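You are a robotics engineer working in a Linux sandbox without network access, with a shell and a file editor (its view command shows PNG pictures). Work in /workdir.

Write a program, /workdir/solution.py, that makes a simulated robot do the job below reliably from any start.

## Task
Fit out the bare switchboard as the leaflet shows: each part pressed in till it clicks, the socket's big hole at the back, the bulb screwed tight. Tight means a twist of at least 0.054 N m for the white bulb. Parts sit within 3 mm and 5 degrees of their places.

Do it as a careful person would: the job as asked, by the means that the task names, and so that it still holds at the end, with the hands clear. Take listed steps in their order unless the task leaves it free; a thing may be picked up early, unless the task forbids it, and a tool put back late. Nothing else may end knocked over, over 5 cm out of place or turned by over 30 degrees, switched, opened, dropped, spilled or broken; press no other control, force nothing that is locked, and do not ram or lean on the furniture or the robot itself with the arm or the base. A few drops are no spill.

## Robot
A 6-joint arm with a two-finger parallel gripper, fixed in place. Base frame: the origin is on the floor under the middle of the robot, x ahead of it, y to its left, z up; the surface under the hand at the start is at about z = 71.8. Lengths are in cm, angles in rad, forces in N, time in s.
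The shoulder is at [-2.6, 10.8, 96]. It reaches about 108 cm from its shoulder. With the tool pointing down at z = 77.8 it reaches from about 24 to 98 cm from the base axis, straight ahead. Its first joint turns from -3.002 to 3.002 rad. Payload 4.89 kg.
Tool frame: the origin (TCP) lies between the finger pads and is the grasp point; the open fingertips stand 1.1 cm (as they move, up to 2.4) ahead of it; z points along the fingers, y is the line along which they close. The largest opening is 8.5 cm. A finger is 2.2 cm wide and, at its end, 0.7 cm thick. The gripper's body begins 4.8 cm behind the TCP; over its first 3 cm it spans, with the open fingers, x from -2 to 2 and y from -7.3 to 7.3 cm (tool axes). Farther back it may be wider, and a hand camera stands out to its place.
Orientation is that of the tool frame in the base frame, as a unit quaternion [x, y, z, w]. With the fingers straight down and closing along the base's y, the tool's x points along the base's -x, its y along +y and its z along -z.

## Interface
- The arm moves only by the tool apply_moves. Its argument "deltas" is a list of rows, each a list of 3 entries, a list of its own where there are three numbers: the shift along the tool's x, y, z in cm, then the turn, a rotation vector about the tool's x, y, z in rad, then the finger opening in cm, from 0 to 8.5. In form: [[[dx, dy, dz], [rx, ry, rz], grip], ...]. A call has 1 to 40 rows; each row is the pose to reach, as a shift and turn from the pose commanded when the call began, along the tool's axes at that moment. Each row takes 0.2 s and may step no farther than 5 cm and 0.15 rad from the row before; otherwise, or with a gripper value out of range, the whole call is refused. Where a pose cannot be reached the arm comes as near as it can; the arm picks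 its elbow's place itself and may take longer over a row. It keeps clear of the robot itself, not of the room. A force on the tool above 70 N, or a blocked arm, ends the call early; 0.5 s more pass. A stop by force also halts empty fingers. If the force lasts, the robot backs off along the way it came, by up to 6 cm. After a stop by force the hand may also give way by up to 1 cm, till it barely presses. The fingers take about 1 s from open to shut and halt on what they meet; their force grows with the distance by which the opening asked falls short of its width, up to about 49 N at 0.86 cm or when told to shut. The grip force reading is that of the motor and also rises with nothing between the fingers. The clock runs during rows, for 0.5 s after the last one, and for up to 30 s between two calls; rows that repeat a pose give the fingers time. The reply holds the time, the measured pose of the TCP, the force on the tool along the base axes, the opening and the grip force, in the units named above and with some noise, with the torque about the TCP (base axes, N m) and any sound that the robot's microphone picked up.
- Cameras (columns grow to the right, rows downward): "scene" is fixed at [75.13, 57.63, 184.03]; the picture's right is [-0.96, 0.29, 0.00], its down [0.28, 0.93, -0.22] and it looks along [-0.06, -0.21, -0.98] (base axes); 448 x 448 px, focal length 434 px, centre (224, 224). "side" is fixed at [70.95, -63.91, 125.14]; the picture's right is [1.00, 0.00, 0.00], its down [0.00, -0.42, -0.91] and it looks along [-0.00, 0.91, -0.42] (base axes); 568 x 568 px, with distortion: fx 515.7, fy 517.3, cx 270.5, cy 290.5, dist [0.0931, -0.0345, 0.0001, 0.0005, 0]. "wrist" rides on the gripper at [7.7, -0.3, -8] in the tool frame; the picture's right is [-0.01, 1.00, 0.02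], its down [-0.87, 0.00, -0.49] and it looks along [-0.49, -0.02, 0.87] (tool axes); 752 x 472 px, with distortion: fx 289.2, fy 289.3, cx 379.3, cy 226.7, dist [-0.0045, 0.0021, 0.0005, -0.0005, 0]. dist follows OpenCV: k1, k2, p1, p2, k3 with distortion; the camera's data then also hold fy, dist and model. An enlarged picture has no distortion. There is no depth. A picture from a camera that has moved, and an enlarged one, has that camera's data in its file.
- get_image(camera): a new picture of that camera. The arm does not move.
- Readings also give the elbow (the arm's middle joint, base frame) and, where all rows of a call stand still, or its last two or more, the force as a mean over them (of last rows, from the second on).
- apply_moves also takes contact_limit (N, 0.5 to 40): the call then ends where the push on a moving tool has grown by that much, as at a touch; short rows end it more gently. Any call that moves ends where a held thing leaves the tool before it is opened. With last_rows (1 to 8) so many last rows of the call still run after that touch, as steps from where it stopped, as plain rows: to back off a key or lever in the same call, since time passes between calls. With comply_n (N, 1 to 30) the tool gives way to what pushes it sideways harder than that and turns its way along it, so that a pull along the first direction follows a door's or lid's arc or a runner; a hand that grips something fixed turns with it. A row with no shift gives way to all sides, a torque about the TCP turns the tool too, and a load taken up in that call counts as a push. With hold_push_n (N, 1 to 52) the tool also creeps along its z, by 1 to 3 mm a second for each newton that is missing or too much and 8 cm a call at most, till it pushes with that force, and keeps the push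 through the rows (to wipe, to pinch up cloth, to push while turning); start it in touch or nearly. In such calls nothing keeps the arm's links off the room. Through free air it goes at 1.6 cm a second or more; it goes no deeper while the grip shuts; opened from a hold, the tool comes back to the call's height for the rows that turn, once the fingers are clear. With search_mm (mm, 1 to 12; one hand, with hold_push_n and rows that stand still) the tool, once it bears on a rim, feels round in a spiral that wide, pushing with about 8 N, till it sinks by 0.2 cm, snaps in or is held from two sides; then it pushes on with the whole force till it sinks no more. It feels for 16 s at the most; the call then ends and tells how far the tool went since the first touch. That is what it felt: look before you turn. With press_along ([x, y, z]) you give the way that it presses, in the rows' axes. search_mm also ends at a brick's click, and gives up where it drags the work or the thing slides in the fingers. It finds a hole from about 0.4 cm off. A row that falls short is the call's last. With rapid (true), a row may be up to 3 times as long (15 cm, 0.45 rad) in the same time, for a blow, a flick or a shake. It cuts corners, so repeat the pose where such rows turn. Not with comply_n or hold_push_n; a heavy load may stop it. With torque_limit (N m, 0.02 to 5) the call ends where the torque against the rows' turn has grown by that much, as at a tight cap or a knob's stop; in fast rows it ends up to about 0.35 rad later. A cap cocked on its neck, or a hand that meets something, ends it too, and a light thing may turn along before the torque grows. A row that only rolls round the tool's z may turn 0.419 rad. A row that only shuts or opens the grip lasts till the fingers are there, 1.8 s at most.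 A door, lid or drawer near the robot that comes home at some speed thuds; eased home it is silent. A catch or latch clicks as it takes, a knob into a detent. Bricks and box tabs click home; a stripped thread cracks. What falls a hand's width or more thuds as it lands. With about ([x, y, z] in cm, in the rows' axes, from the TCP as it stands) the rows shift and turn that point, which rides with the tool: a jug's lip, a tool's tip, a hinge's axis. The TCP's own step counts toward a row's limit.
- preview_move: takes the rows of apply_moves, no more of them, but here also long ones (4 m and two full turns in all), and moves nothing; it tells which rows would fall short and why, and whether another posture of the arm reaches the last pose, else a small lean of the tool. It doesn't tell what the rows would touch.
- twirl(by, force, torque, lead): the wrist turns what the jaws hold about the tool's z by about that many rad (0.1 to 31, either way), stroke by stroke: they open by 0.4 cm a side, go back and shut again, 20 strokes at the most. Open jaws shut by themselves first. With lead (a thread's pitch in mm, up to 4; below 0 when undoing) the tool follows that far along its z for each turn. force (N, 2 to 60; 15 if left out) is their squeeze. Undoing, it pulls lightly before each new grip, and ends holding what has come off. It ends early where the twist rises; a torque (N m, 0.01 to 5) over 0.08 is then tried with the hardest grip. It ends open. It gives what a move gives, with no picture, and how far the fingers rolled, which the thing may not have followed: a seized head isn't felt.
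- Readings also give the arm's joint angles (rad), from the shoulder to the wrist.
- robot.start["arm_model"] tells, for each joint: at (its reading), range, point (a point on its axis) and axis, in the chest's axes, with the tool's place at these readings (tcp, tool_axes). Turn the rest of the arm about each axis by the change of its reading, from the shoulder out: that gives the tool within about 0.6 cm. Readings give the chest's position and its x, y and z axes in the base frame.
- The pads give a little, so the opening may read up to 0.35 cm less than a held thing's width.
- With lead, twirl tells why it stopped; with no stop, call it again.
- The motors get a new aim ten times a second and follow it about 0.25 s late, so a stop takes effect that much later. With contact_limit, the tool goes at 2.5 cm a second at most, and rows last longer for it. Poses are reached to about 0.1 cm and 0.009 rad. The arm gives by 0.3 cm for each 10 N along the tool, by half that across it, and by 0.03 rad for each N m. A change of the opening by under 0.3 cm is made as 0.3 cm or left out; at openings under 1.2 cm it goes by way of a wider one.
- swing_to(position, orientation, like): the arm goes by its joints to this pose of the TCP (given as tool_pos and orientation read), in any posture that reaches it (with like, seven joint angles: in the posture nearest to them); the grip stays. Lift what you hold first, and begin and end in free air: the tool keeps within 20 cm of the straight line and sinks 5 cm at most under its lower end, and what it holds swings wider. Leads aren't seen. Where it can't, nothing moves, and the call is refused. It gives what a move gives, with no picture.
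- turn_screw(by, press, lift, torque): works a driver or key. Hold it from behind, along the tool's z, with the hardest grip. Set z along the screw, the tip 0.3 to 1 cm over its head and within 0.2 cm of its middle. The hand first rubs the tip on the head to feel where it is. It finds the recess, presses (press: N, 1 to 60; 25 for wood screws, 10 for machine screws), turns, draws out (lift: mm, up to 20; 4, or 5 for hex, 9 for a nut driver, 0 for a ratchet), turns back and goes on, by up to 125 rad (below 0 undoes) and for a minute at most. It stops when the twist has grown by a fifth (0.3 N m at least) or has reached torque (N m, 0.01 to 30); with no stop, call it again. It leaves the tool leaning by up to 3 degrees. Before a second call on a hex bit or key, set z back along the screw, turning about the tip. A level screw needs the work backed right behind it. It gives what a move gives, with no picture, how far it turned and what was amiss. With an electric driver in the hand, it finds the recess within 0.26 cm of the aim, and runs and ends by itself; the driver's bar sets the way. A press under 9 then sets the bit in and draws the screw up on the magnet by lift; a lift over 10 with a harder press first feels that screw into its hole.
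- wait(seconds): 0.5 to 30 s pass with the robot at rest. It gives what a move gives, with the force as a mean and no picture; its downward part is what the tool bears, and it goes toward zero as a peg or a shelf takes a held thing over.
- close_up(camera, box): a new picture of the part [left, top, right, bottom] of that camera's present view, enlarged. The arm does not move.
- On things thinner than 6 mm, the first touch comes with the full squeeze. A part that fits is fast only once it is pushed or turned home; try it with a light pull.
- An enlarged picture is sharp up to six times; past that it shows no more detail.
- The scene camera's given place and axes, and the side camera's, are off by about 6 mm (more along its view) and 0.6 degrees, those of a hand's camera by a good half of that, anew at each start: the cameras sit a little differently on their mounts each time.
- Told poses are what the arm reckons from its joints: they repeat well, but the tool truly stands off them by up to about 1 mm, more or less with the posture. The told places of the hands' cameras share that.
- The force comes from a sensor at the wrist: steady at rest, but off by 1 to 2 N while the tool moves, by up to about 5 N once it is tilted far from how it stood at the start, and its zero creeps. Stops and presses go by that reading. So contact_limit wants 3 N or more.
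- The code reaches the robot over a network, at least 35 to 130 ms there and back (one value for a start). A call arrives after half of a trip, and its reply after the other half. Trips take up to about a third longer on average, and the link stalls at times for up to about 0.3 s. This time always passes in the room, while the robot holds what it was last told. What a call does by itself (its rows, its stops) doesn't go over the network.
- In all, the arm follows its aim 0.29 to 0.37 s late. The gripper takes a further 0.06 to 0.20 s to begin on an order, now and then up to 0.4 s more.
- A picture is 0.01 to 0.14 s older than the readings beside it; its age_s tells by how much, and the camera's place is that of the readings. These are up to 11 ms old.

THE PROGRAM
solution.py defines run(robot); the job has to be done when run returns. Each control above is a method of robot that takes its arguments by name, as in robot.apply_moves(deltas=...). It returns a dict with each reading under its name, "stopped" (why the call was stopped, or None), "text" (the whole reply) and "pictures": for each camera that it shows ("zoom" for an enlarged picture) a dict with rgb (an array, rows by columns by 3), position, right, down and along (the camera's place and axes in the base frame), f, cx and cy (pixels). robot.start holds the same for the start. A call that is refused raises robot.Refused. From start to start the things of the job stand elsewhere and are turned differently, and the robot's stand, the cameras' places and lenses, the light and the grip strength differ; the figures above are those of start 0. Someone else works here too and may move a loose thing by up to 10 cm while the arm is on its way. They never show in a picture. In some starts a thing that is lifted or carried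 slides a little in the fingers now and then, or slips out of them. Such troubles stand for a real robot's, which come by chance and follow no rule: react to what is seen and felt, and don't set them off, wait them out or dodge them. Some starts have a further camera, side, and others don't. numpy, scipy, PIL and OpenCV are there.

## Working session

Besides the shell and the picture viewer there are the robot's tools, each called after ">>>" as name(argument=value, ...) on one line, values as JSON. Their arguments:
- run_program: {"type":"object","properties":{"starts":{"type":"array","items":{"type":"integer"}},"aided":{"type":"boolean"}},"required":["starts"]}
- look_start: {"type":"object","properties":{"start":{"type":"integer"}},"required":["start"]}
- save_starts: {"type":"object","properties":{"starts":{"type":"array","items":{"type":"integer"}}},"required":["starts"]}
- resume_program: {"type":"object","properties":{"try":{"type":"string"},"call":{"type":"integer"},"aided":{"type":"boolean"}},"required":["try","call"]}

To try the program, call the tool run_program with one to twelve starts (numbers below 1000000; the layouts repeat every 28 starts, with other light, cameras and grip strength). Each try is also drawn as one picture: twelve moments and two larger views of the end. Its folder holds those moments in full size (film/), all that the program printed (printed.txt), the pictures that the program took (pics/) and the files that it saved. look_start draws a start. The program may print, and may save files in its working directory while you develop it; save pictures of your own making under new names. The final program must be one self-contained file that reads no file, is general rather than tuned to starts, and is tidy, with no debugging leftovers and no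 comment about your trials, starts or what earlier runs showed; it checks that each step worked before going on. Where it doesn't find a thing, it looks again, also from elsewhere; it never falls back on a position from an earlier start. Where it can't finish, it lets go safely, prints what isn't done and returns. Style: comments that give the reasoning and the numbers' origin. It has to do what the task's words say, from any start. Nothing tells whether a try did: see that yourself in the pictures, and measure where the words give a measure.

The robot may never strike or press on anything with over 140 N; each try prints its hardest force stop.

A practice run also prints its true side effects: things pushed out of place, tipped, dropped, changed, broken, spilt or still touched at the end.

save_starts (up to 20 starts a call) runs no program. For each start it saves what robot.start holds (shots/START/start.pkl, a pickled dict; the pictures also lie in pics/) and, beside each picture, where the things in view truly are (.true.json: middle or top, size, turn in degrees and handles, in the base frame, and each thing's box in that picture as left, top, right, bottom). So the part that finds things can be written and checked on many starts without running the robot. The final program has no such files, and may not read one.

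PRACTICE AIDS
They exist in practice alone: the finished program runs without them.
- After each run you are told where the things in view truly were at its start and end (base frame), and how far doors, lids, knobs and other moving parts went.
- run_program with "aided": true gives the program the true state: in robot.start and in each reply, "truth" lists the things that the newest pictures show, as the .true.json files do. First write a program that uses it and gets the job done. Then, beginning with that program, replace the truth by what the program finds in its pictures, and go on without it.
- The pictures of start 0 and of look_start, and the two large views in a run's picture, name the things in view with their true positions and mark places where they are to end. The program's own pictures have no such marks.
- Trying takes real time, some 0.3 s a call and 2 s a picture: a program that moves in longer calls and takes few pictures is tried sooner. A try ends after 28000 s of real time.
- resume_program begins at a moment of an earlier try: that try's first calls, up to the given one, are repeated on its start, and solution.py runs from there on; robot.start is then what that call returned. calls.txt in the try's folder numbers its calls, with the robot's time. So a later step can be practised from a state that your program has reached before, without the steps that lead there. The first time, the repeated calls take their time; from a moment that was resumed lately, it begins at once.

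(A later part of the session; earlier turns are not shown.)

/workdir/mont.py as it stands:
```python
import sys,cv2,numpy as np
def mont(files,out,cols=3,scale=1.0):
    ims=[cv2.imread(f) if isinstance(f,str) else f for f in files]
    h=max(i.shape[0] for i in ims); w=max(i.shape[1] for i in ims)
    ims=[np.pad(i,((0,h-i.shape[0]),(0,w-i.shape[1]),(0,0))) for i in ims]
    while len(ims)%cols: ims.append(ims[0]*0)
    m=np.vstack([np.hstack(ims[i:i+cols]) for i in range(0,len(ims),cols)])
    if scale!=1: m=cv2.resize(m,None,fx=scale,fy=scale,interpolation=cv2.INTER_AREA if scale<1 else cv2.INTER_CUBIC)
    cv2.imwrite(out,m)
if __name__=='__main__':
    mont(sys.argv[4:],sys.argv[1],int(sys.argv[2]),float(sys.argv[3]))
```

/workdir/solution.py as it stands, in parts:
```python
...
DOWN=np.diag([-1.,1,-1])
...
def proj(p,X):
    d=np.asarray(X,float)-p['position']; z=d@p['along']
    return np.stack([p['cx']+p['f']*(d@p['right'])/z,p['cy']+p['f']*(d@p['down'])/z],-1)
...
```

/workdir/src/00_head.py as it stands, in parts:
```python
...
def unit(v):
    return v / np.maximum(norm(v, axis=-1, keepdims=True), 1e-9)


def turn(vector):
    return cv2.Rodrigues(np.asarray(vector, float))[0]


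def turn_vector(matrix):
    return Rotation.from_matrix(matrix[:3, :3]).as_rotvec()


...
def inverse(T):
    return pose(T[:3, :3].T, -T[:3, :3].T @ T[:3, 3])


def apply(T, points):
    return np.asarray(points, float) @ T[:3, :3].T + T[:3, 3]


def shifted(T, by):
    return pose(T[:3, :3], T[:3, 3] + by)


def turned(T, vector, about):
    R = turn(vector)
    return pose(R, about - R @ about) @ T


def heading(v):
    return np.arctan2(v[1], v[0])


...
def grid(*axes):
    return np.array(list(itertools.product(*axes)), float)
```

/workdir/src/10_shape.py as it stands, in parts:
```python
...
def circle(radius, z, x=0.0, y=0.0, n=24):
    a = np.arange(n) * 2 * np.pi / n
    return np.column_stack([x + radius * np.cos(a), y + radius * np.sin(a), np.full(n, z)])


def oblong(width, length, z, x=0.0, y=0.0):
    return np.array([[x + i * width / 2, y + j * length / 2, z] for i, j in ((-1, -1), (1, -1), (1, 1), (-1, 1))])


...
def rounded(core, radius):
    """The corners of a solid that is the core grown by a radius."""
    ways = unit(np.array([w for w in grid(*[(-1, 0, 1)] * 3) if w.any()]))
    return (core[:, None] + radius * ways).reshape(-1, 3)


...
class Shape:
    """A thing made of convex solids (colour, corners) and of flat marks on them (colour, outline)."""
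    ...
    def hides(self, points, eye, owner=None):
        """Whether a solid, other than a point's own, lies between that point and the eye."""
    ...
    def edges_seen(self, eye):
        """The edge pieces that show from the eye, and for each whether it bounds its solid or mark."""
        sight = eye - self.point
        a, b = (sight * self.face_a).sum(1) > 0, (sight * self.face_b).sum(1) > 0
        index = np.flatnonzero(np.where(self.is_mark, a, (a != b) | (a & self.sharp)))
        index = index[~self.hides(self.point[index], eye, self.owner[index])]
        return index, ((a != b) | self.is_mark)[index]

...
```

View /workdir/v/a.png

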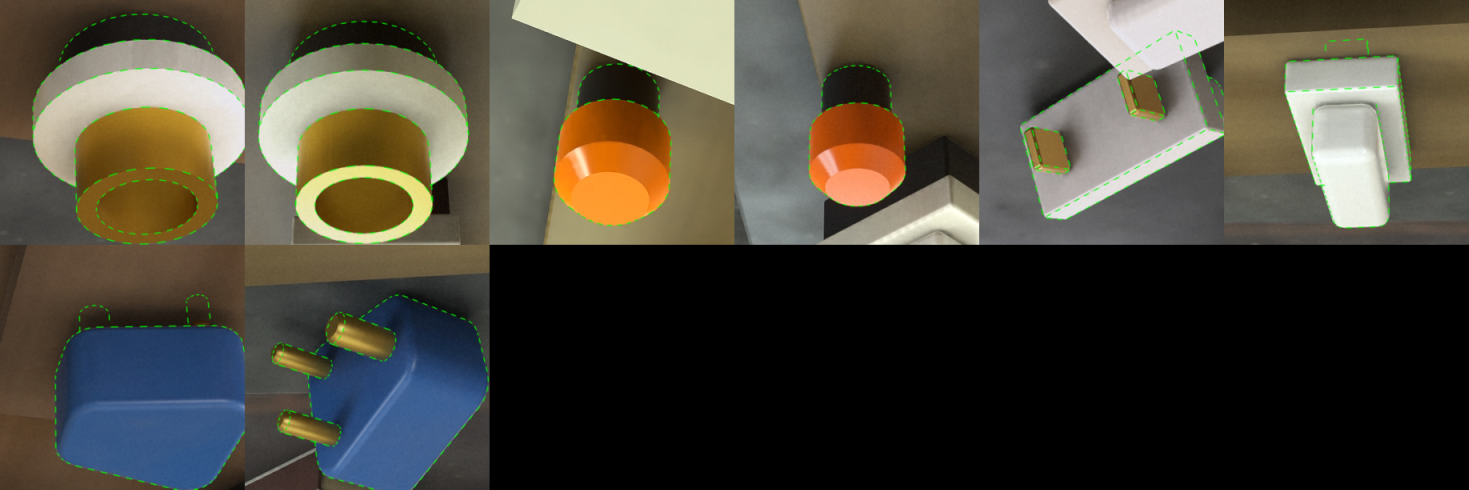

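View /workdir/v/b.png

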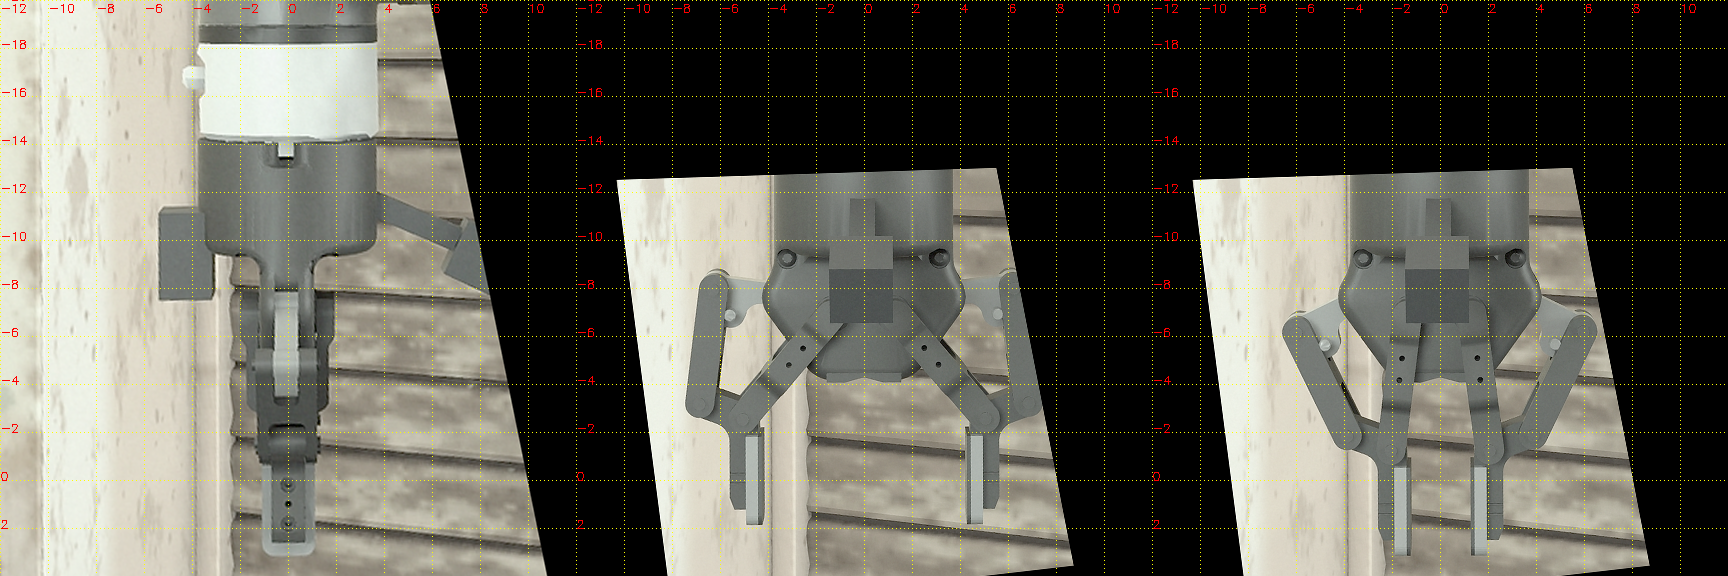

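```bash
cd /workdir && cat > src/20_parts.py <<'E'
# ------------------------------------------------------------------ the parts
# All sizes were measured by fitting these models to close pictures. They hold for a board 26 cm long;
# the whole kit comes larger or smaller by one factor, which is measured on the board at the start.
# A part's frame has its origin in the middle of its foot and z up. The board's frame has its origin in
# the middle of its top, x to the right and y to the back, as in the leaflet's view from above.


def switch_solids(width, rocker_colour):
    return [("dark", box(width - 0.43, 4.17, 0, 1.4)), ("white", box(width, 4.6, 1.4, 2.2)),
            (rocker_colour, rounded(box(width - 1.32, 2.68, 2.2, 2.71), 0.15))]


def adaptor_body():
    corners = [(side * x, y) for side in (1, -1) for x, y in ((0.55, 1.39), (1.11, -1.09))]
    return np.vstack([rod(r, z0, z1, x, y, 16) for x, y in corners for r, z0, z1 in ((0.71, 1.53, 3.46), (0.61, 1.41, 3.58))])


def bulb_glass():
    rings = [circle(2.26 * np.cos(a), 4.99 + 2.26 * np.sin(a), n=16) for a in np.radians(range(-20, 90, 20))]
    return np.vstack([circle(1.2, 1.78, n=16)] + rings)


PINS = ((0, 1.28, 0.36), (0.95, -0.94, 0.26), (-0.95, -0.94, 0.26))  # x, y, radius; the big one is at the back

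# folds: in how many turns about z the part looks the same (0: round). depth: how far it sinks into its seat.
# grips: (closing axis or None if round, width, half the length of the gripped face, its lowest and highest z).
# press: (closing axis, opening, z) at which the fingertips bear evenly on its top.
KINDS = {
    "bulb holder": dict(
        solids=[("dark", rod(1.9, 0, 1.4)), ("white", rod(2.51, 1.4, 2.2)), ("brass", rod(1.56, 2.5, 4.1))],
        marks=[("bore", circle(1.12, 4.1))],
        folds=0, depth=1.4, grips=[(None, 3.1, 0, 2.5, 4.1), (None, 5.0, 0, 1.4, 2.2)], press=(None, 1.9, 4.1)),
    "socket": dict(
        solids=[("dark", box(4.57, 4.57, 0, 1.4)), ("white", box(5, 5, 1.4, 3))],
        marks=[("hole", circle(r + 0.02, 3, x, y, 12)) for x, y, r in PINS],
        folds=1, depth=1.4, grips=[(X, 5.0, 2.5, 1.4, 3.0), (Y, 5.0, 2.5, 1.4, 3.0)], press=(None, 0, 3.0)),
    "fuse base": dict(
        solids=[("white", box(2.58, 4.78, 0, 1.4)), ("white", box(3, 5.2, 1.4, 2.6))],
        marks=[("hole", oblong(1.05, 0.35, 2.6, 0, y)) for y in (1.4, -1.4)],
        folds=2, depth=1.4, grips=[(X, 3.0, 2.6, 1.4, 2.6), (Y, 5.2, 1.5, 1.4, 2.6)], press=(None, 0, 2.6)),
    "pilot lamp": dict(
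        solids=[("dark", np.vstack([circle(0.7, 0), rod(0.8, 0.1, 1.4)])),
                ("orange", np.vstack([rod(1.05, 1.4, 2.5), circle(0.7, 2.9)]))],
        marks=[], folds=0, depth=1.4, grips=[(None, 2.1, 0, 1.4, 2.5)], press=(None, 0, 2.9)),
    "white switch": dict(
        solids=switch_solids(2.6, "white"), marks=[],
        folds=2, depth=1.4, grips=[(X, 2.6, 2.3, 1.4, 2.2), (Y, 4.6, 1.3, 1.4, 2.2)], press=(Y, 3.25, 2.2)),
    "regulator": dict(
        solids=[("dark", box(4.17, 4.17, 0, 1.4)), ("white", box(4.6, 4.6, 1.4, 2.35)),
                ("steel", np.vstack([rod(0.3, 2.35, 3.2, n=12), circle(0.2, 3.35, n=12)]))],
        marks=[("hole", circle(0.1, 2.37, x, y, 8)) for x, y, _ in circle(1.86, 0, n=8)],
        folds=4, depth=1.4, grips=[(X, 4.6, 2.3, 1.4, 2.35), (Y, 4.6, 2.3, 1.4, 2.35)], press=(None, 1.4, 2.35)),
    "red switch": dict(
        solids=switch_solids(3.0, "red"), marks=[],
        folds=2, depth=1.4, grips=[(X, 3.0, 2.3, 1.4, 2.2), (Y, 4.6, 1.5, 1.4, 2.2)], press=(Y, 3.25, 2.2)),
    "fuse carrier": dict(
        solids=[("white", box(2.39, 4.79, 1, 1.75)), ("white", rounded(box(0.87, 3.5, 1.75, 2.94), 0.25))]
        + [("brass", box(0.97, 0.28, 0, 1, 0, y)) for y in (1.4, -1.4)], marks=[],
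        folds=2, depth=1.0, grips=[(X, 1.4, 1.75, 1.75, 3.0), (Y, 4.0, 0.45, 1.75, 3.0), (Y, 4.8, 1.2, 1.0, 1.75)],
        press=(None, 0, 3.2)),
    "knob": dict(
        solids=[("dark", np.vstack([rod(1.4, 0, 1.03), circle(1.32, 1.75), circle(1.2, 1.9)]))], marks=[],
        folds=0, depth=0.95, grips=[(None, 2.8, 0, 0.0, 1.5)], press=(None, 0, 1.9)),
    "adaptor": dict(
        solids=[("blue", adaptor_body())] + [("brass", rod(r, 0, 1.41, x, y, 12)) for x, y, r in PINS], marks=[],
        folds=1, depth=1.4, grips=[(Y, 3.9, 0.55, 1.5, 3.45), (X, 3.64, 0, 1.5, 3.45)], press=(None, 0, 3.58)),
    "bulb": dict(
        solids=[("steel", np.vstack([circle(0.88, 0), rod(1.09, 0.2, 1.78)])), ("white", bulb_glass())], marks=[],
        folds=0, depth=1.6, grips=[(None, 4.45, 0, 4.5, 5.5)], press=None),
}

# The leaflet's steps 2 to 7 in their order: the part, and where its foot ends in the board's frame.
STEPS = [("bulb holder", (-8.5, 3.4, -1.4)), ("socket", (8.5, 3.4, -1.4)),
         ("fuse base", (-2, 3.4, -1.4)), ("pilot lamp", (2.6, 3.4, -1.4)),
         ("white switch", (-10, -4, -1.4)), ("white switch", (-5.2, -4, -1.4)),
         ("regulator", (1.5, -4, -1.4)), ("red switch", (8.5, -4, -1.4)),
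         ("fuse carrier", (-2, 3.4, 0.2)), ("knob", (1.5, -4, 1.0)),
         ("adaptor", (8.5, 3.4, 0.2)), ("bulb", (-8.5, 3.4, 1.1))]
GOES_ON = {"fuse carrier": "fuse base", "knob": "regulator", "adaptor": "socket", "bulb": "bulb holder"}

BOARD_HEIGHT = 4.0
BOARD_SOLIDS = [("wood", box(26, 16, -3.6, 0))]  # it stands on feet
BOARD_HOLES = [circle(1.93, 0, -8.5, 3.4), oblong(4.64, 4.64, 0, 8.5, 3.4), oblong(2.64, 4.84, 0, -2, 3.4),
               circle(0.82, 0, 2.6, 3.4), oblong(2.24, 4.24, 0, -10, -4), oblong(2.24, 4.24, 0, -5.2, -4),
               oblong(4.24, 4.24, 0, 1.5, -4), oblong(2.64, 4.24, 0, 8.5, -4)]
BOARD_MARKS = [("hole", hole) for hole in BOARD_HOLES] + [
    ("screw", circle(0.317, 0, x, y, 8)) for x, y, _ in oblong(24.4, 14.4, 0)]

# ------------------------------------------------------------------ the hand's shape

PAD_WIDTH, PAD_THICKNESS, PAD_LENGTH = 2.2, 0.75, 3.75
WIDE_OPEN = 8.5


def tip_reach(opening):
    """How far the fingertips stand ahead of the TCP: each pad swings on a link 5.75 cm long."""
    return np.sqrt(5.75 ** 2 - (opening / 2 - 0.57) ** 2) - 3.32


def hand_boxes(opening):
    """Boxes (low corner, high corner) round the hand in the tool frame, read off side views of it.
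    The first four are the fingers."""
    y, tip = opening / 2, tip_reach(opening)
    paired = [(1.1, y, y + PAD_THICKNESS, tip - PAD_LENGTH, tip), (0.75, y + 0.7, y + 1.4, tip - 4.3, tip - 0.55),
              (1.45, y + 0.1, y + 1.8, tip - 5.3, tip - 3.7), (1.95, y, y + 3.4, -6, tip - 4.3),
              (1.95, 0, 7.3, -10, -4.8), (1.3, y + 1.5, min(7.5, y + 4.8), -5, tip - 5.5)]
    boxes = [[(-x, *ends[:1], z0), (x, *ends[1:], z1)] for x, y0, y1, z0, z1 in paired for ends in ((y0, y1), (-y1, -y0))]
    return np.array(boxes + [[(-3.9, -3.9, -29), (3.9, 3.9, -10)], [(-5.5, -1.5, -12.2), (-3, 1.5, -8.1)],
                             [(3, -2.1, -12.8), (10.2, 2.1, -7.4)]])


E
cat > src/30_vision.py <<'E'
# ------------------------------------------------------------------ pictures and fitting


def camera_pose(picture):
    axes = np.column_stack([picture["right"], picture["down"], picture["along"]])
    return pose(Rotation.from_matrix(axes).as_matrix(), picture["position"])


class View:
    """A picture without distortion, with its camera and with a mask of what the hand covers."""

    def __init__(self, picture, mount=np.eye(4)):
        self.rgb, self.f = np.ascontiguousarray(picture["rgb"]), picture["f"]
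        self.centre = np.array([picture["cx"], picture["cy"]]) - 0.5  # pixel i spans i to i + 1
        if "dist" in picture:
            lens = np.array([[self.f, 0, self.centre[0]], [0, picture["fy"], self.centre[1]], [0, 0, 1]])
            ideal = lens.copy()
            ideal[1, 1] = self.f
            self.rgb = cv2.undistort(self.rgb, lens, np.array(picture["dist"], float), None, ideal)
        self.size = np.array(self.rgb.shape[1::-1])
        self.told = camera_pose(picture)
        self.pose = self.told @ mount
        self.free = np.ones(self.rgb.shape[:2], np.uint8)
        self._tones = {}

    @property
    def eye(self):
        return self.pose[:3, 3]

    def project(self, points):
        local = (points - self.eye) @ self.pose[:3, :3]
        return self.centre + self.f * local[..., :2] / np.maximum(local[..., 2:], 0.5)

    def rays(self, pixels):
        flat = (np.asarray(pixels, float) - self.centre) / self.f
        return unit(np.concatenate([flat, np.ones_like(flat[..., :1])], -1)) @ self.pose[:3, :3].T

    def on_level(self, pixels, z):
        rays = self.rays(pixels)
        return self.eye + rays * (z - self.eye[2]) / rays[..., 2:]

    def density(self, point):
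        """Pixels to the cm at a point."""
        return self.f / max(3.0, (point - self.eye) @ self.pose[:3, 2])

    def cover(self, corners):
        outline = cv2.convexHull(np.clip(self.project(corners), -9000, 9000).astype(np.int32))
        cv2.fillConvexPoly(self.free, outline, 0)

    def at(self, image, pixels):
        pixels = np.clip(np.rint(pixels).astype(int), 0, self.size - 1)
        return image[pixels[..., 1], pixels[..., 0]]

    def shows(self, pixels):
        return (pixels > 2).all(-1) & (pixels < self.size - 3).all(-1) & (self.at(self.free, pixels) > 0)

    def tone(self, blur=1):
        """The square root of the colours, so that edges in the dark count about as much as bright ones."""
        if blur not in self._tones:
            self._tones[blur] = cv2.GaussianBlur(np.sqrt(self.rgb.astype(np.float32) + 8), (0, 0), blur)
        return self._tones[blur]


def colour_tests(rgb, white):
    """For each colour of the parts, which pixels may be it; white is the brightness of lit white plastic.
    The ratios leave room for the colour casts of the cameras."""
    rgb = rgb.astype(np.float32) + 1
    r, g, b = np.moveaxis(rgb, -1, 0)
    low, high = rgb.min(-1), rgb.max(-1)
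    return {"white": (low > 0.55 * high) & (high > 0.36 * white), "dark": (high < 0.45 * white) & (high - low < 24),
            "orange": (b < 0.4 * r) & (g < 0.66 * r) & (g - b > 0.18 * r) & (r > 70),
            "red": (g < 0.55 * r) & (g - b < 0.2 * r) & (r > 80), "blue": (b > 1.35 * r) & (b - r > 18),
            "brass": (b < 0.6 * r) & (g > 0.55 * r), "steel": low > 0.5 * high}


class Edges:
    """Where a picture shows the edges of a shape, sought within reach (cm) of where a pose puts them."""

    def __init__(self, shape, T, view, reach, others=()):
        index, bounds = shape.edges_seen(apply(inverse(T), view.eye))
        points = apply(T, shape.point[index])
        keep = view.shows(view.project(points)) & ~hidden(points, view.eye, others)
        index, bounds, points = index[keep], bounds[keep], points[keep]
        self.local, self.length, self.colour = shape.point[index], shape.length[index], shape.edge_colour[index]
        self.bounds, self.is_mark, self.view = bounds, shape.is_mark[index], view
        self.plane, self.strength, self.miss = np.zeros((0, 3)), np.zeros(0), np.zeros(0)
        if not len(index):
            return
        pixels = view.project(points)
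        along = view.project(points + 0.01 * shape.tangent[index] @ T[:3, :3].T) - pixels
        density = view.f / np.maximum((points - view.eye) @ view.pose[:3, 2], 3)
        self.length = self.length * np.minimum(1, norm(along, axis=1) / (0.01 * density))  # as foreshortened
        along = unit(along)
        outward = view.project(points + 0.01 * (shape.face_a + shape.face_b)[index] @ T[:3, :3].T) - pixels
        outward[self.is_mark] = (view.project(points + 0.01 * shape.face_b[index] @ T[:3, :3].T) - pixels)[self.is_mark]
        across = along[:, ::-1] * [1, -1]
        across *= np.where((across * outward).sum(1) < 0, -1, 1)[:, None]

        span = np.maximum(2.5, reach * density)
        blur = 1 if np.median(span) < 18 else 2 if np.median(span) < 36 else 4
        steps = np.linspace(-1, 1, 25)
        line = (pixels[:, None] + across[:, None] * (span[:, None] * steps)[..., None])

        def tone(offset):
            where = (line + blur * offset[:, None]).astype(np.float32)
            return cv2.remap(view.tone(blur), where[..., 0], where[..., 1], cv2.INTER_LINEAR,
                             borderMode=cv2.BORDER_REPLICATE)

        change = tone(across) - tone(-across)
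        contrast = np.maximum(0, norm(change, axis=2) - 0.7 * norm(tone(along) - tone(-along), axis=2))
        # White plastic is brighter than what lies round it; dark plastic and holes are darker.
        expected = np.isin(self.colour, ("dark", "hole")).astype(int) - (self.colour == "white")
        likely = np.where((expected * bounds)[:, None] * change.sum(2) < 0, 0.25, 1) * contrast
        peak = np.zeros_like(contrast)
        peak[:, 1:-1] = (contrast[:, 1:-1] > contrast[:, :-2]) & (contrast[:, 1:-1] >= contrast[:, 2:])
        best = np.clip((peak * np.sqrt(likely) * np.exp(-steps ** 2)).argmax(1), 1, len(steps) - 2)
        rows = np.arange(len(best))
        a, b, c = (contrast[rows, best + k] for k in (-1, 0, 1))
        offset = span * (steps[best] + (steps[1] - steps[0]) * np.clip((a - c) / np.minimum(2 * (a - 2 * b + c), -1e-9), -0.5, 0.5))
        found = pixels + across * offset[:, None]
        # Each edge piece found has to lie in a plane through the eye; its normal is kept in the camera's axes.
        self.plane = unit(np.cross(view.rays(found), view.rays(found + along))) @ view.pose[:3, :3]
        self.strength = np.clip(((peak * likely)[rows, best] - 0.08) / 0.35, 0, 1)  # grain alone gives about 0.1
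        self.miss = offset / density

    def errors(self, T, camera=None, scale=1.0):
        camera = self.view.pose if camera is None else camera
        return (apply(inverse(camera) @ T, self.local * scale) * self.plane).sum(1)


def hidden(points, eye, others):
    """Which points are behind one of the others, given as (shape, pose)."""
    result = np.zeros(len(points), bool)
    for shape, T in others:
        near = np.flatnonzero(norm(np.cross(unit(points - eye), apply(T, shape.middle) - eye), axis=1) < shape.radius)
        if len(near):
            result[near] |= shape.hides(apply(inverse(T), points[near]), apply(inverse(T), eye))
    return result


def fit_pose(shape, T, views, reaches, others=(), slack=(0.5, 0.5, 0.5, 2, 2, 2), axes=np.eye(3)):
    """Move a shape till its edges lie on those in the views, seeking them within ever less reach.
    slack tells how far the pose given may be wrong: three turns and three shifts, in the axes given."""
    first = T
    frame = np.kron(np.eye(2), axes)
    prior = frame @ np.diag(1 / np.square(slack)) @ frame.T
    for reach in reaches:
        seen = [Edges(shape, T, view, reach, others) for view in views]
        planes = np.vstack([e.plane @ e.view.pose[:3, :3].T for e in seen])
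        local = np.vstack([e.local for e in seen]) - shape.middle
        trust = np.concatenate([e.strength * e.length for e in seen])
        for spread in (reach / 2, reach / 4, reach / 5):
            error = np.concatenate([e.errors(T) for e in seen])
            weight = trust / (spread ** 2 + error ** 2)
            slope = np.hstack([np.cross(local @ T[:3, :3].T, planes), planes])
            middle = apply(T, shape.middle)
            strayed = np.r_[turn_vector(T[:3, :3] @ first[:3, :3].T), middle - apply(first, shape.middle)]
            step = -np.linalg.solve(slope.T * weight @ slope + prior, slope.T @ (weight * error) + prior @ strayed)
            T = shifted(turned(T, step[:3], middle), step[3:])
    return T


E
cat > src/40_arm.py <<'E'
# ------------------------------------------------------------------ the arm


class Arm:
    """Absolute moves on top of the robot's relative rows, and the kinematics of its elbow-up posture."""

    ROW_SHIFT, ROW_TURN = 4.5, 0.135  # a row may step 5 cm and 0.15 rad
    LEAST_BEND = 0.3  # a straighter elbow gains under 1 cm and follows poorly

    def __init__(self, robot):
        self.robot, self.state, self.opening = robot, robot.start, WIDE_OPEN
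        model = robot.start["arm_model"]
        point, axis = np.array(model["point"]), np.array(model["axis"])
        self.base = point[0] + robot.start["chest position"]
        self.limits = np.array(model["range"]) + [0.06, -0.06]
        self.limits[2] = 0  # the readings list a joint that this arm lacks
        self.upper, self.fore = (norm(np.cross(point[i + 1] - point[i], axis[1])) for i in (2, 3))
        self.aside = (point[5] - point[0]) @ axis[1]
        self.wrist = abs((point[6] - point[5]) @ axis[5])
        self.hand = (model["tcp"] - point[5]) @ axis[6]

    @property
    def pose(self):
        return pose(Rotation.from_quat(self.state["orientation"]).as_matrix(), self.state["tool_pos"])

    @property
    def width(self):
        return self.state["grip_width"]

    @property
    def force(self):
        return np.array(self.state.get("mean force", self.state["contact_force"]))

    def joints(self, T, strict=True):
        """The joint angles for a tool pose; None if it is out of reach, unless the nearest ones are asked for."""
        wrist = T[:3, 3] - self.hand * T[:3, 2] - self.base
        pan = heading(wrist) - np.arcsin(min(1, self.aside / norm(wrist[:2])))
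        out, side = np.array([np.cos(pan), np.sin(pan), 0]), np.array([-np.sin(pan), np.cos(pan), 0])
        link = unit(np.cross(T[:3, 2], side))
        far, up = (wrist - self.wrist * link) @ out, (wrist - self.wrist * link)[2]
        bend = np.arccos(np.clip((far ** 2 + up ** 2 - self.upper ** 2 - self.fore ** 2) / (2 * self.upper * self.fore), -1, 1))
        lift = np.arctan2(far, up) - np.arctan2(self.fore * np.sin(bend), self.upper + self.fore * np.cos(bend))
        q = np.array([pan, lift, 0, bend, lift + bend + np.arctan2(link[2], link @ out),
                      np.arccos(np.clip(T[:3, 2] @ side, -1, 1)), np.arctan2(link @ T[:3, 1], -link @ T[:3, 0])])
        within = (q >= self.limits[:, 0]).all() and (q <= self.limits[:, 1]).all()
        # With the hand near the wrist's own axis, small turns of the tool need large ones of the joints.
        return q if not strict or (within and bend > self.LEAST_BEND and np.sin(q[5]) > 0.45) else None

    def orientation(self, q):
        out, side = np.array([np.cos(q[0]), np.sin(q[0]), 0]), np.array([-np.sin(q[0]), np.cos(q[0]), 0])
        rise = q[4] - q[1] - q[3]
        link = np.cos(rise) * out + np.sin(rise) * Z
        z = np.cross(side, link) * np.sin(q[5]) + side * np.cos(q[5])
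        return np.column_stack([-link, np.cross(link, z), z]) @ turn(Z * q[6])

    def links(self, T):
        """Points along the axes of the wrist and the forearm, which are all within 6 cm of their axes."""
        q = self.joints(T, strict=False)
        out, side = np.array([np.cos(q[0]), np.sin(q[0]), 0]), np.array([-np.sin(q[0]), np.cos(q[0]), 0])
        third = T[:3, 3] - self.hand * T[:3, 2]
        second = third - self.wrist * unit(np.cross(T[:3, 2], side))
        first = second - self.aside * side
        elbow = self.base + self.upper * (np.sin(q[1]) * out + np.cos(q[1]) * Z)
        return np.vstack([np.linspace(a, b, n) for a, b, n in ((third, second, 3), (second, first, 4), (first, elbow, 8))])

    def line(self, A, B, step=ROW_SHIFT):
        """Rows from A to B: the TCP goes straight, and the tool turns the way that its joints allow."""
        qa, qb = self.joints(A, strict=False), self.joints(B, strict=False)
        turns = [self.orientation(q) for q in np.linspace(qa, qb, 9)]
        angle = 8 * max(norm(turn_vector(a.T @ b)) for a, b in zip(turns, turns[1:]))
        n = int(max(norm(B[:3, 3] - A[:3, 3]) / step, angle / self.ROW_TURN)) + 1
        return [pose(self.orientation(qa + (qb - qa) * t), A[:3, 3] + (B - A)[:3, 3] * t) for t in np.arange(1, n) / n] + [B]

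    def call(self, name, **arguments):
        self.state = getattr(self.robot, name)(**arguments)
        return self.state

    def follow(self, poses, **options):
        """Go through the poses. Returns why the robot stopped, or None."""
        for i in range(0, len(poses), 22):  # 22 rows turn by less than pi, so their rotation vectors stay smooth
            steps = [inverse(self.pose if i == 0 else poses[i - 1]) @ T for T in poses[i:i + 22]]
            rows = [[T[:3, 3].tolist(), turn_vector(T).tolist(), float(self.opening)] for T in steps]
            if self.call("apply_moves", deltas=rows, **options)["stopped"]:
                break
        return self.state["stopped"]

    def move(self, T, step=ROW_SHIFT, **options):
        return self.follow(self.line(self.pose, T, step), **options)

    def stay(self, rows=2, **options):
        return self.follow([self.pose] * rows, **options)

    def jaws(self, opening):
        self.opening = float(np.clip(opening, 0, WIDE_OPEN))
        self.stay()


E
cat > exp/x.py <<'E'
import pickle,time
np.set_printoptions(precision=3,suppress=True,linewidth=200)
TN={'three-pin module':'socket','china fuse base':'fuse base','fan regulator':'regulator','china fuse carrier':'fuse carrier','regulator knob':'knob','blue adaptor':'adaptor','white bulb':'bulb'}
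def say(r,tag=''): print('>>',tag,' | '.join(l for l in r['text'].split('\n') if not l.startswith(('chest','elbow','joint','orient','ft_'))))
class Rig:
    def __init__(s,robot):
        s.a=Arm(robot); s.r=robot; s.mount=np.eye(4); s.pics=[]
        s.w=robot.get_image(camera='wrist')['pictures']['wrist']; s.cam=inverse(s.a.pose)@camera_pose(s.w)
    def zoom(s,P,rad,tag=''):
        d=apply(inverse(s.a.pose@s.cam),P); w=s.w; u=np.array([w['cx'],w['cy']])+w['f']*d[:2]/d[2]; m=min(236,rad*w['f']/d[2]); m=np.array([m*752/472,m]); u=np.clip(u,m,[752,472]-m)
        p=s.r.close_up(camera='wrist',box=[int(v) for v in np.r_[u-m,u+m]])['pictures']['zoom']; s.pics.append(dict(p,tag=tag,tool=s.a.pose,grip=s.a.width)); v=View(p,s.mount)
        if tag!='held':
            for lo,hi in hand_boxes(s.a.width)[:12]: v.cover(apply(s.a.pose,grid(*zip(lo-.1,hi+.1))))
        return v
    def view(s,P,dist,yaw,pitch=0,off=0):
        R=turn(Z*yaw)@DOWN@turn(Y*pitch); d=R@s.cam[:3,:3]@np.array([0,-np.sin(off),np.cos(off)]); T=pose(R,P-d*dist-R@s.cam[:3,3])
        if s.a.joints(T) is None: return False
        s.a.move(T); s.a.stay(1); return True
E
cat > exp/e3.py <<'E'
def run(robot):
    g=Rig(robot); a=g.a; st=robot.start
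    print(a.joints(a.pose),st['joint angles'],a.orientation(a.joints(a.pose)).ravel(),a.upper,a.fore,a.aside,a.wrist,a.hand)
    b=st['truth'][0]; s=b['size'][0]/26; B=pose(turn(Z*np.radians(b['yaw'])),b['centre'][:2]+[b['foot_top_z'][1]])
    sh=Shape(BOARD_SOLIDS,BOARD_MARKS,s,.5); vs=[]
    for yaw,h in ((.8,24),(.8,7),(-.8,10),(-2.3,10),(2.4,10)):
        a.move(pose(turn(Z*yaw)@DOWN,apply(B,[-3,-3*(h>20),h]))); a.stay(1); vs.append(g.zoom(B[:3,3],12,'board'))
    x=np.zeros(11)
    def unpack(x): return shifted(turned(B,Z*x[0],B[:3,3]),x[1:4]),pose(turn(x[4:7]),x[7:10]),1+x[10]
    for reach in (1,.6,.3,.15,.1):
        T,M,k=unpack(x)
        for v in vs: v.pose=v.told@M
        sh=Shape(BOARD_SOLIDS,BOARD_MARKS,s*k,.5); E=[Edges(sh,T,v,reach) for v in vs]
        def res(x):
            T,M,k2=unpack(x); return np.concatenate([e.errors(T,e.view.told@M,k2/k)*np.sqrt(e.strength*e.length) for e in E]+[x[4:7]*5,x[7:10]*.1])
        x=least_squares(res,x,loss='cauchy',f_scale=reach/6).x
    B,M,k=unpack(x); print('cal',x,s*k*26,b,[np.median(abs(e.errors(B,e.view.told@M))).round(3) for e in E])
    a.move(pose(turn(Z*.8)@DOWN,apply(B,[-3,-.5,6])))
    # small moves
    P0=a.pose
    for d in ([0,0,0,0,0,0],[.03,0,0,0,0,0],[.03,0,0,0,0,0],[-.05,.05,0,0,0,0],[0,-.1,0,0,0,0],[0,0,0,.005,0,0],[0,0,0,0,.005,0],[0,0,0,0,0,.005],[0,0,0,-.01,-.01,-.01],[0,0,1,0,0,0],[0,0,-1,0,0,0],[0,0,0,0,0,0],[0,0,0,0,0,0]):
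        a.call('apply_moves',deltas=[[d[:3],d[3:],8.5]]); P0=P0@pose(turn(d[3:]),d[:3]); D=inverse(P0)@a.pose; print(d,D[:3,3],turn_vector(D))
    for w in (0,2.5,5):
        a.jaws(w); R=B[:3,:3]@turn(Z*np.pi/2)@DOWN; a.move(pose(R,apply(B,[-1,-.5,3.3]))); a.stay(); f0=a.force
        a.move(pose(R,apply(B,[-1,-.5,1])),step=.1,contact_limit=4); say(a.state); a.stay(3); print('touch',w,a.width,a.pose[2,3]-B[2,3]-tip_reach(w),a.force-f0)
        if w==0: dz=a.pose[2,3]-B[2,3]-tip_reach(w)
        for i in range(2): a.move(shifted(a.pose,-Z*.3)); a.stay(3); print('   ',a.width,a.pose[2,3]-B[2,3]-tip_reach(w),a.force-f0)
        a.move(pose(R,apply(B,[-1,-.5,4])))
    B=shifted(B,Z*dz); M=M.copy(); M[:3,3]+=g.cam[:3,:3].T@(-Z*dz); print(B[:3,3],M[:3,3])
    a.jaws(8.5); a.move(pose(R,apply(B,[-3,0,12])))
    pickle.dump(dict(B=B,M=M,s=s*k,pics=g.pics,truth=st['truth']),open('data.pkl','wb'))
E
cat src/*.py exp/x.py exp/e3.py > solution.py
```

```text
(no output)
```

>>> run_program(starts=[24], aided=true)

```text
start 24: the program ran to its end; ended at 87 s after 63 calls; force stops 5, the hardest at 86 N; side effects: none; picture: runs/007_start24/film.png
truly, at the start (base frame, cm): bare switchboard middle [70.8, 42.3, 73.4], turned -37.0 degrees; bulb holder middle [33.4, 61.5, 74.2], turned 146.0 degrees; three-pin module middle [37.7, 77.4, 73.7], turned -73.0 degrees; china fuse base middle [51.9, 57.6, 73.5], turned 101.0 degrees; pilot lamp middle [57.5, 55.0, 72.4], turned -44.0 degrees; white switch middle [26.9, 62.5, 73.6], turned 107.0 degrees; white switch middle [42.6, 46.4, 72.8], turned 30.0 degrees; fan regulator middle [32.7, 71.9, 73.8], turned -61.0 degrees; red switch middle [44.4, 62.8, 73.6], turned -27.0 degrees; china fuse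 carrier middle [49.3, 67.4, 73.8], turned 139.0 degrees; regulator knob middle [38.0, 53.6, 73.1], turned 13.0 degrees; blue adaptor middle [43.0, 72.3, 74.0], turned -37.0 degrees; white bulb middle [55.3, 62.9, 75.8], turned 45.0 degrees
truly, at the end (base frame, cm): bare switchboard middle [70.8, 42.3, 73.4], turned -37.0 degrees; bulb holder middle [33.4, 61.5, 74.2], turned 146.0 degrees; three-pin module middle [37.7, 77.4, 73.7], turned -73.0 degrees; china fuse base middle [51.9, 57.6, 73.5], turned 101.0 degrees; pilot lamp middle [57.5, 55.0, 72.4], turned -44.0 degrees; white switch middle [26.9, 62.5, 73.6], turned 107.0 degrees; white switch middle [42.6, 46.4, 72.8], turned 30.0 degrees; fan regulator middle [32.7, 71.9, 73.8], turned -61.0 degrees; red switch middle [44.4, 62.8, 73.6], turned -27.0 degrees; china fuse carrier middle [49.3, 67.4, 73.8], turned 139.0 degrees; regulator knob middle [38.0, 53.6, 73.1], turned 13.0 degrees; blue adaptor middle [43.0, 72.3, 74.0], turned -37.0 degrees; white bulb middle [55.3, 62.9, 75.8], turned 45.0 degrees; eggshell half middle [82.7, 50.3, 72.5], turned -105.0 degrees; eggshell half middle [82.9, 55.2, 72.5], turned 25.0 degrees; eggshell half middle [80.4, 59.2, 72.5], turned 155.0 degrees
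[70.8, 42.3, 73.4], 'size': [25.9, 16.0, 4.0], 'yaw': -37.0, 'tilt': 0, 'foot_top_z': [71.4, 75.4]} [np.float64(0.009), np.float64(0.011), np.float64(0.011), np.float64(0.012), np.float64(0.008)]
[0, 0, 0, 0, 0, 0] [ 0.007 -0.021 -0.03 ] [-0.001  0.002 -0.003]
[0.03, 0, 0, 0, 0, 0] [-0.023 -0.021 -0.02 ] [-0.001  0.002 -0.003]
[0.03, 0, 0, 0, 0, 0] [-0.053 -0.021 -0.02 ] [-0.001  0.002 -0.003]
[-0.05, 0.05, 0, 0, 0, 0] [-0.003 -0.071 -0.02 ] [-0.001  0.002 -0.003]
[0, -0.1, 0, 0, 0, 0] [-0.003  0.029 -0.02 ] [-0.001  0.002 -0.003]
[0, 0, 0, 0.005, 0, 0] [-0.003  0.029 -0.02 ] [-0.006  0.002 -0.003]
[0, 0, 0, 0, 0.005, 0] [-0.01   0.036 -0.02 ] [ 0.001  0.002 -0.003]
[0, 0, 0, 0, 0, 0.005] [-0.01   0.036 -0.02 ] [ 0.     0.004 -0.008]
[0, 0, 0, -0.01, -0.01, -0.01] [-0.002  0.001 -0.04 ] [-0.001 -0.002 -0.007]
[0, 0, 1, 0, 0, 0] [ 0.001 -0.057 -0.82 ] [ 0.003 -0.    -0.004]
[0, 0, -1, 0, 0, 0] [-0.015 -0.056 -0.02 ] [ 0.     0.001 -0.007]
[0, 0, 0, 0, 0, 0] [-0.022 -0.049 -0.04 ] [-0.001 -0.002 -0.007]
[0, 0, 0, 0, 0, 0] [-0.016 -0.042 -0.04 ] [-0.001 -0.002 -0.007]
>>  time: 48.1 | tool_pos: [68.4, 43.65, 77.77] | contact_force: [0.0, 0.0, 0.7] | grip_width: 0.0 | grasp_force: 48.8 | stops so far: 1, the hardest at 86 N | stopped in row 3: the force on the tool changed by as much as was asked; the commanded pose now lies on the row's line, as far along as the tool got
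touch 0 0.0 4.637725365320168 [ 1.52  1.   -3.62]
    0.0 4.637725365320168 [-0.55 -0.11  2.3 ]
    0.0 4.637725365320168 [-3.19 -3.79  8.61]
>>  time: 61.4 | tool_pos: [69.13, 43.27, 77.8] | contact_force: [0.4, 0.3, 0.7] | grip_width: 2.52 | grasp_force: 0.1 | stops so far: 3, the hardest at 86 N | stopped in row 4: the force on the tool changed by as much as was asked; the commanded pose now lies on the row's line, as far along as the tool got
touch 2.5 2.52 4.679753714290696 [-0.51 -0.15 -1.09]
    2.52 4.669753714290705 [-1.84 -0.89  4.59]
    2.57 4.629753714290699 [-1.76 -2.74  9.41]
>>  time: 74.4 | tool_pos: [70.09, 42.78, 77.41] | contact_force: [-0.7, -2.1, 6.5] | grip_width: 5.03 | grasp_force: 0.6 | stops so far: 5, the hardest at 86 N | stopped in row 4: the force on the tool passed its limit at 72 N (the readings are from after the stop); the commanded pose is now the measured one
touch 5 5.08 4.592983959310672 [  3.12  -5.3  -58.07]
    5.12 4.582983959310667 [  1.55  -6.26 -55.11]
    4.96 4.612983959310668 [  0.98  -7.05 -48.34]
[70.723 42.315 75.368] [-0.592 -0.282  0.018]
```

```bash
cd /workdir && python3 - <<'E'
s=open('exp/e3.py').read()
s=s.replace("""            T,M,k2=unpack(x); return np.concatenate([e.errors(T,e.view.told@M,k2/k)*np.sqrt(e.strength*e.length) for e in E]+[x[4:7]*5,x[7:10]*.1])
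        x=least_squares(res,x,loss='cauchy',f_scale=reach/6).x""","""            T,M,k2=unpack(x); r=np.concatenate([e.errors(T,e.view.told@M,k2/k) for e in E])/(reach/5); w=np.concatenate([e.strength*e.length/e.length.sum() for e in E])*20
            return np.r_[np.sign(r)*np.sqrt(w*np.log1p(r*r)),x[4:7]/.007,x[7:10]/.35]
        x=least_squares(res,x).x""")
s=s.replace("print('cal',x,s*k*26,b,[np.median(abs(e.errors(B,e.view.told@M))).round(3) for e in E])","print('cal',x,s*k*26)").replace("    print(a.joints","    #")
s=s.replace("say(a.state); ","")
open('exp/e3.py','w').write(s)
E
head -3 runs/007_start24/printed.txt | cut -c1-330; cat src/*.py exp/x.py exp/e3.py > solution.py
```

```text
[ 0.92  -0.179  0.     1.993  1.814  1.571  0.92 ] [0.922, -0.18, 0.0, 1.993, 1.815, 1.571, 0.92] [-1. -0. -0.  0.  1.  0.  0.  0. -1.] 42.499625461049945 39.20224166505018 13.396665999999996 9.994416000000001 24.204432
cal [ 0.004 -0.077  0.015 -4.669  0.004 -0.001 -0.006 -0.42  -2.332  4.174  0.002] 25.942375333179164 {'name': 'bare switchboard', 'centre': [70.8, 42.3, 73.4], 'size': [25.9, 16.0, 4.0], 'yaw': -37.0, 'tilt': 0, 'foot_top_z': [71.4, 75.4]} [np.float64(0.009), np.float64(0.011), np.float64(0.011), np.float64(0.012), np.float64(0
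[0, 0, 0, 0, 0, 0] [ 0.007 -0.021 -0.03 ] [-0.001  0.002 -0.003]
```

>>> run_program(starts=[24], aided=true)

```text
start 24: the program ran to its end; ended at 98 s after 66 calls; force stops 0; side effects: none; picture: runs/008_start24/film.png
truly, at the start (base frame, cm): bare switchboard middle [70.8, 42.3, 73.4], turned -37.0 degrees; bulb holder middle [33.4, 61.5, 74.2], turned 146.0 degrees; three-pin module middle [37.7, 77.4, 73.7], turned -73.0 degrees; china fuse base middle [51.9, 57.6, 73.5], turned 101.0 degrees; pilot lamp middle [57.5, 55.0, 72.4], turned -44.0 degrees; white switch middle [26.9, 62.5, 73.6], turned 107.0 degrees; white switch middle [42.6, 46.4, 72.8], turned 30.0 degrees; fan regulator middle [32.7, 71.9, 73.8], turned -61.0 degrees; red switch middle [44.4, 62.8, 73.6], turned -27.0 degrees; china fuse carrier middle [49.3, 67.4, 73.8], turned 139.0 degrees; regulator knob middle [38.0, 53.6, 73.1], turned 13.0 degrees; blue adaptor middle [43.0, 72.3, 74.0], turned -37.0 degrees; white bulb middle [55.3, 62.9, 75.8], turned 45.0 degrees
truly, at the end (base frame, cm): bare switchboard middle [64.8, 38.3, 73.4], turned -38.0 degrees; bulb holder middle [33.4, 61.5, 74.2], turned 146.0 degrees; three-pin module middle [37.7, 77.4, 73.7], turned -73.0 degrees; china fuse base middle [51.9, 57.6, 73.5], turned 101.0 degrees; pilot lamp middle [57.8, 55.3, 72.4], turned 20.0 degrees; white switch middle [26.9, 62.5, 73.6], turned 107.0 degrees; white switch middle [42.6, 46.4, 72.8], turned 30.0 degrees; fan regulator middle [32.7, 71.9, 73.8], turned -61.0 degrees; red switch middle [44.4, 62.8, 73.6], turned -27.0 degrees; china fuse carrier middle [49.3, 67.4, 73.8], turned 139.0 degrees; regulator knob middle [38.0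, 53.6, 73.1], turned 13.0 degrees; blue adaptor middle [43.0, 72.3, 74.0], turned -37.0 degrees; white bulb middle [55.3, 62.9, 75.8], turned 45.0 degrees; eggshell half middle [82.7, 50.3, 72.5], turned -105.0 degrees; eggshell half middle [82.9, 55.2, 72.5], turned 25.0 degrees; eggshell half middle [80.4, 59.2, 72.5], turned 155.0 degrees
cal [-0.003 -0.369  0.284  1.064  0.004 -0.005 -0.001 -0.188  0.123  0.074 -0.029] 25.152365507668566
[0, 0, 0, 0, 0, 0] [ 0.007 -0.007  0.   ] [ 0.     0.    -0.003]
[0.03, 0, 0, 0, 0, 0] [-0.023 -0.007  0.   ] [-0.001  0.002 -0.003]
[0.03, 0, 0, 0, 0, 0] [ 0.019 -0.091  0.   ] [ 0.     0.    -0.003]
[-0.05, 0.05, 0, 0, 0, 0] [-0.01 -0.05  0.01] [-0.001  0.002 -0.003]
[0, -0.1, 0, 0, 0, 0] [ 0.006 -0.091 -0.01 ] [ 0.     0.    -0.003]
[0, 0, 0, 0.005, 0, 0] [ 0.006 -0.063 -0.01 ] [-0.006  0.002 -0.003]
[0, 0, 0, 0, 0.005, 0] [ 0.006 -0.063 -0.01 ] [-0.006 -0.003 -0.003]
[0, 0, 0, 0, 0, 0.005] [ 0.006 -0.063 -0.01 ] [-0.006 -0.003 -0.008]
[0, 0, 0, -0.01, -0.01, -0.01] [ 0.006 -0.077 -0.02 ] [-0.001 -0.002  0.003]
[0, 0, 1, 0, 0, 0] [ 0.019 -0.089 -0.021] [0.    0.001 0.003]
[0, 0, -1, 0, 0, 0] [ 0.007 -0.091 -0.   ] [-0.001 -0.002  0.002]
[0, 0, 0, 0, 0, 0] [ 0.007 -0.091 -0.   ] [ 0.001 -0.001  0.002]
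[0, 0, 0, 0, 0, 0] [ 0.007 -0.091 -0.   ] [ 0.001 -0.001  0.002]
touch 0 0.0 -1.0955447661289779 [ 0.26 -0.19  0.18]
    0.0 -1.0955447661289779 [-1.18 -0.83  6.23]
    0.0 -1.0955447661289779 [-2.79 -1.67 12.28]
touch 2.5 2.48 -1.0735164171584466 [ 0.48 -0.61  0.4 ]
    2.48 -1.0735164171584466 [-0.75 -1.58  6.29]
    2.52 -1.0735164171584466 [-2.38 -2.42 12.41]
touch 5 5.0 -1.080286172138472 [-0.36  0.25  0.91]
    5.0 -1.0902861721384771 [-1.99 -0.85  6.68]
    5.03 -1.0902861721384771 [-3.63 -1.95 12.83]
[70.431 42.584 75.368] [-0.147 -0.361  1.056]
```

```bash
cd /workdir && ls runs/008_start24/film && python3 - <<'E'
import cv2,glob
from mont import mont
a=[cv2.resize(cv2.imread(f),(300,188)) for f in sorted(glob.glob('runs/008_start24/pics/*zoom.png'))]
a.append(a[0]*0)
F=[cv2.imread(f) for f in sorted(glob.glob('runs/008_start24/film/*.png'))]; print(F[0].shape)
a+=[cv2.resize(f[:int(f.shape[0]*.63)],(300,188)) for f in F]
mont(a,'v/a.png',6)
E
```

```text
00_0s.png
01_11s.png
02_21s.png
03_35s.png
04_41s.png
05_52s.png
06_57s.png
07_69s.png
08_74s.png
09_87s.png
10_92s.png
11_98s.png
(400, 640, 3)
```

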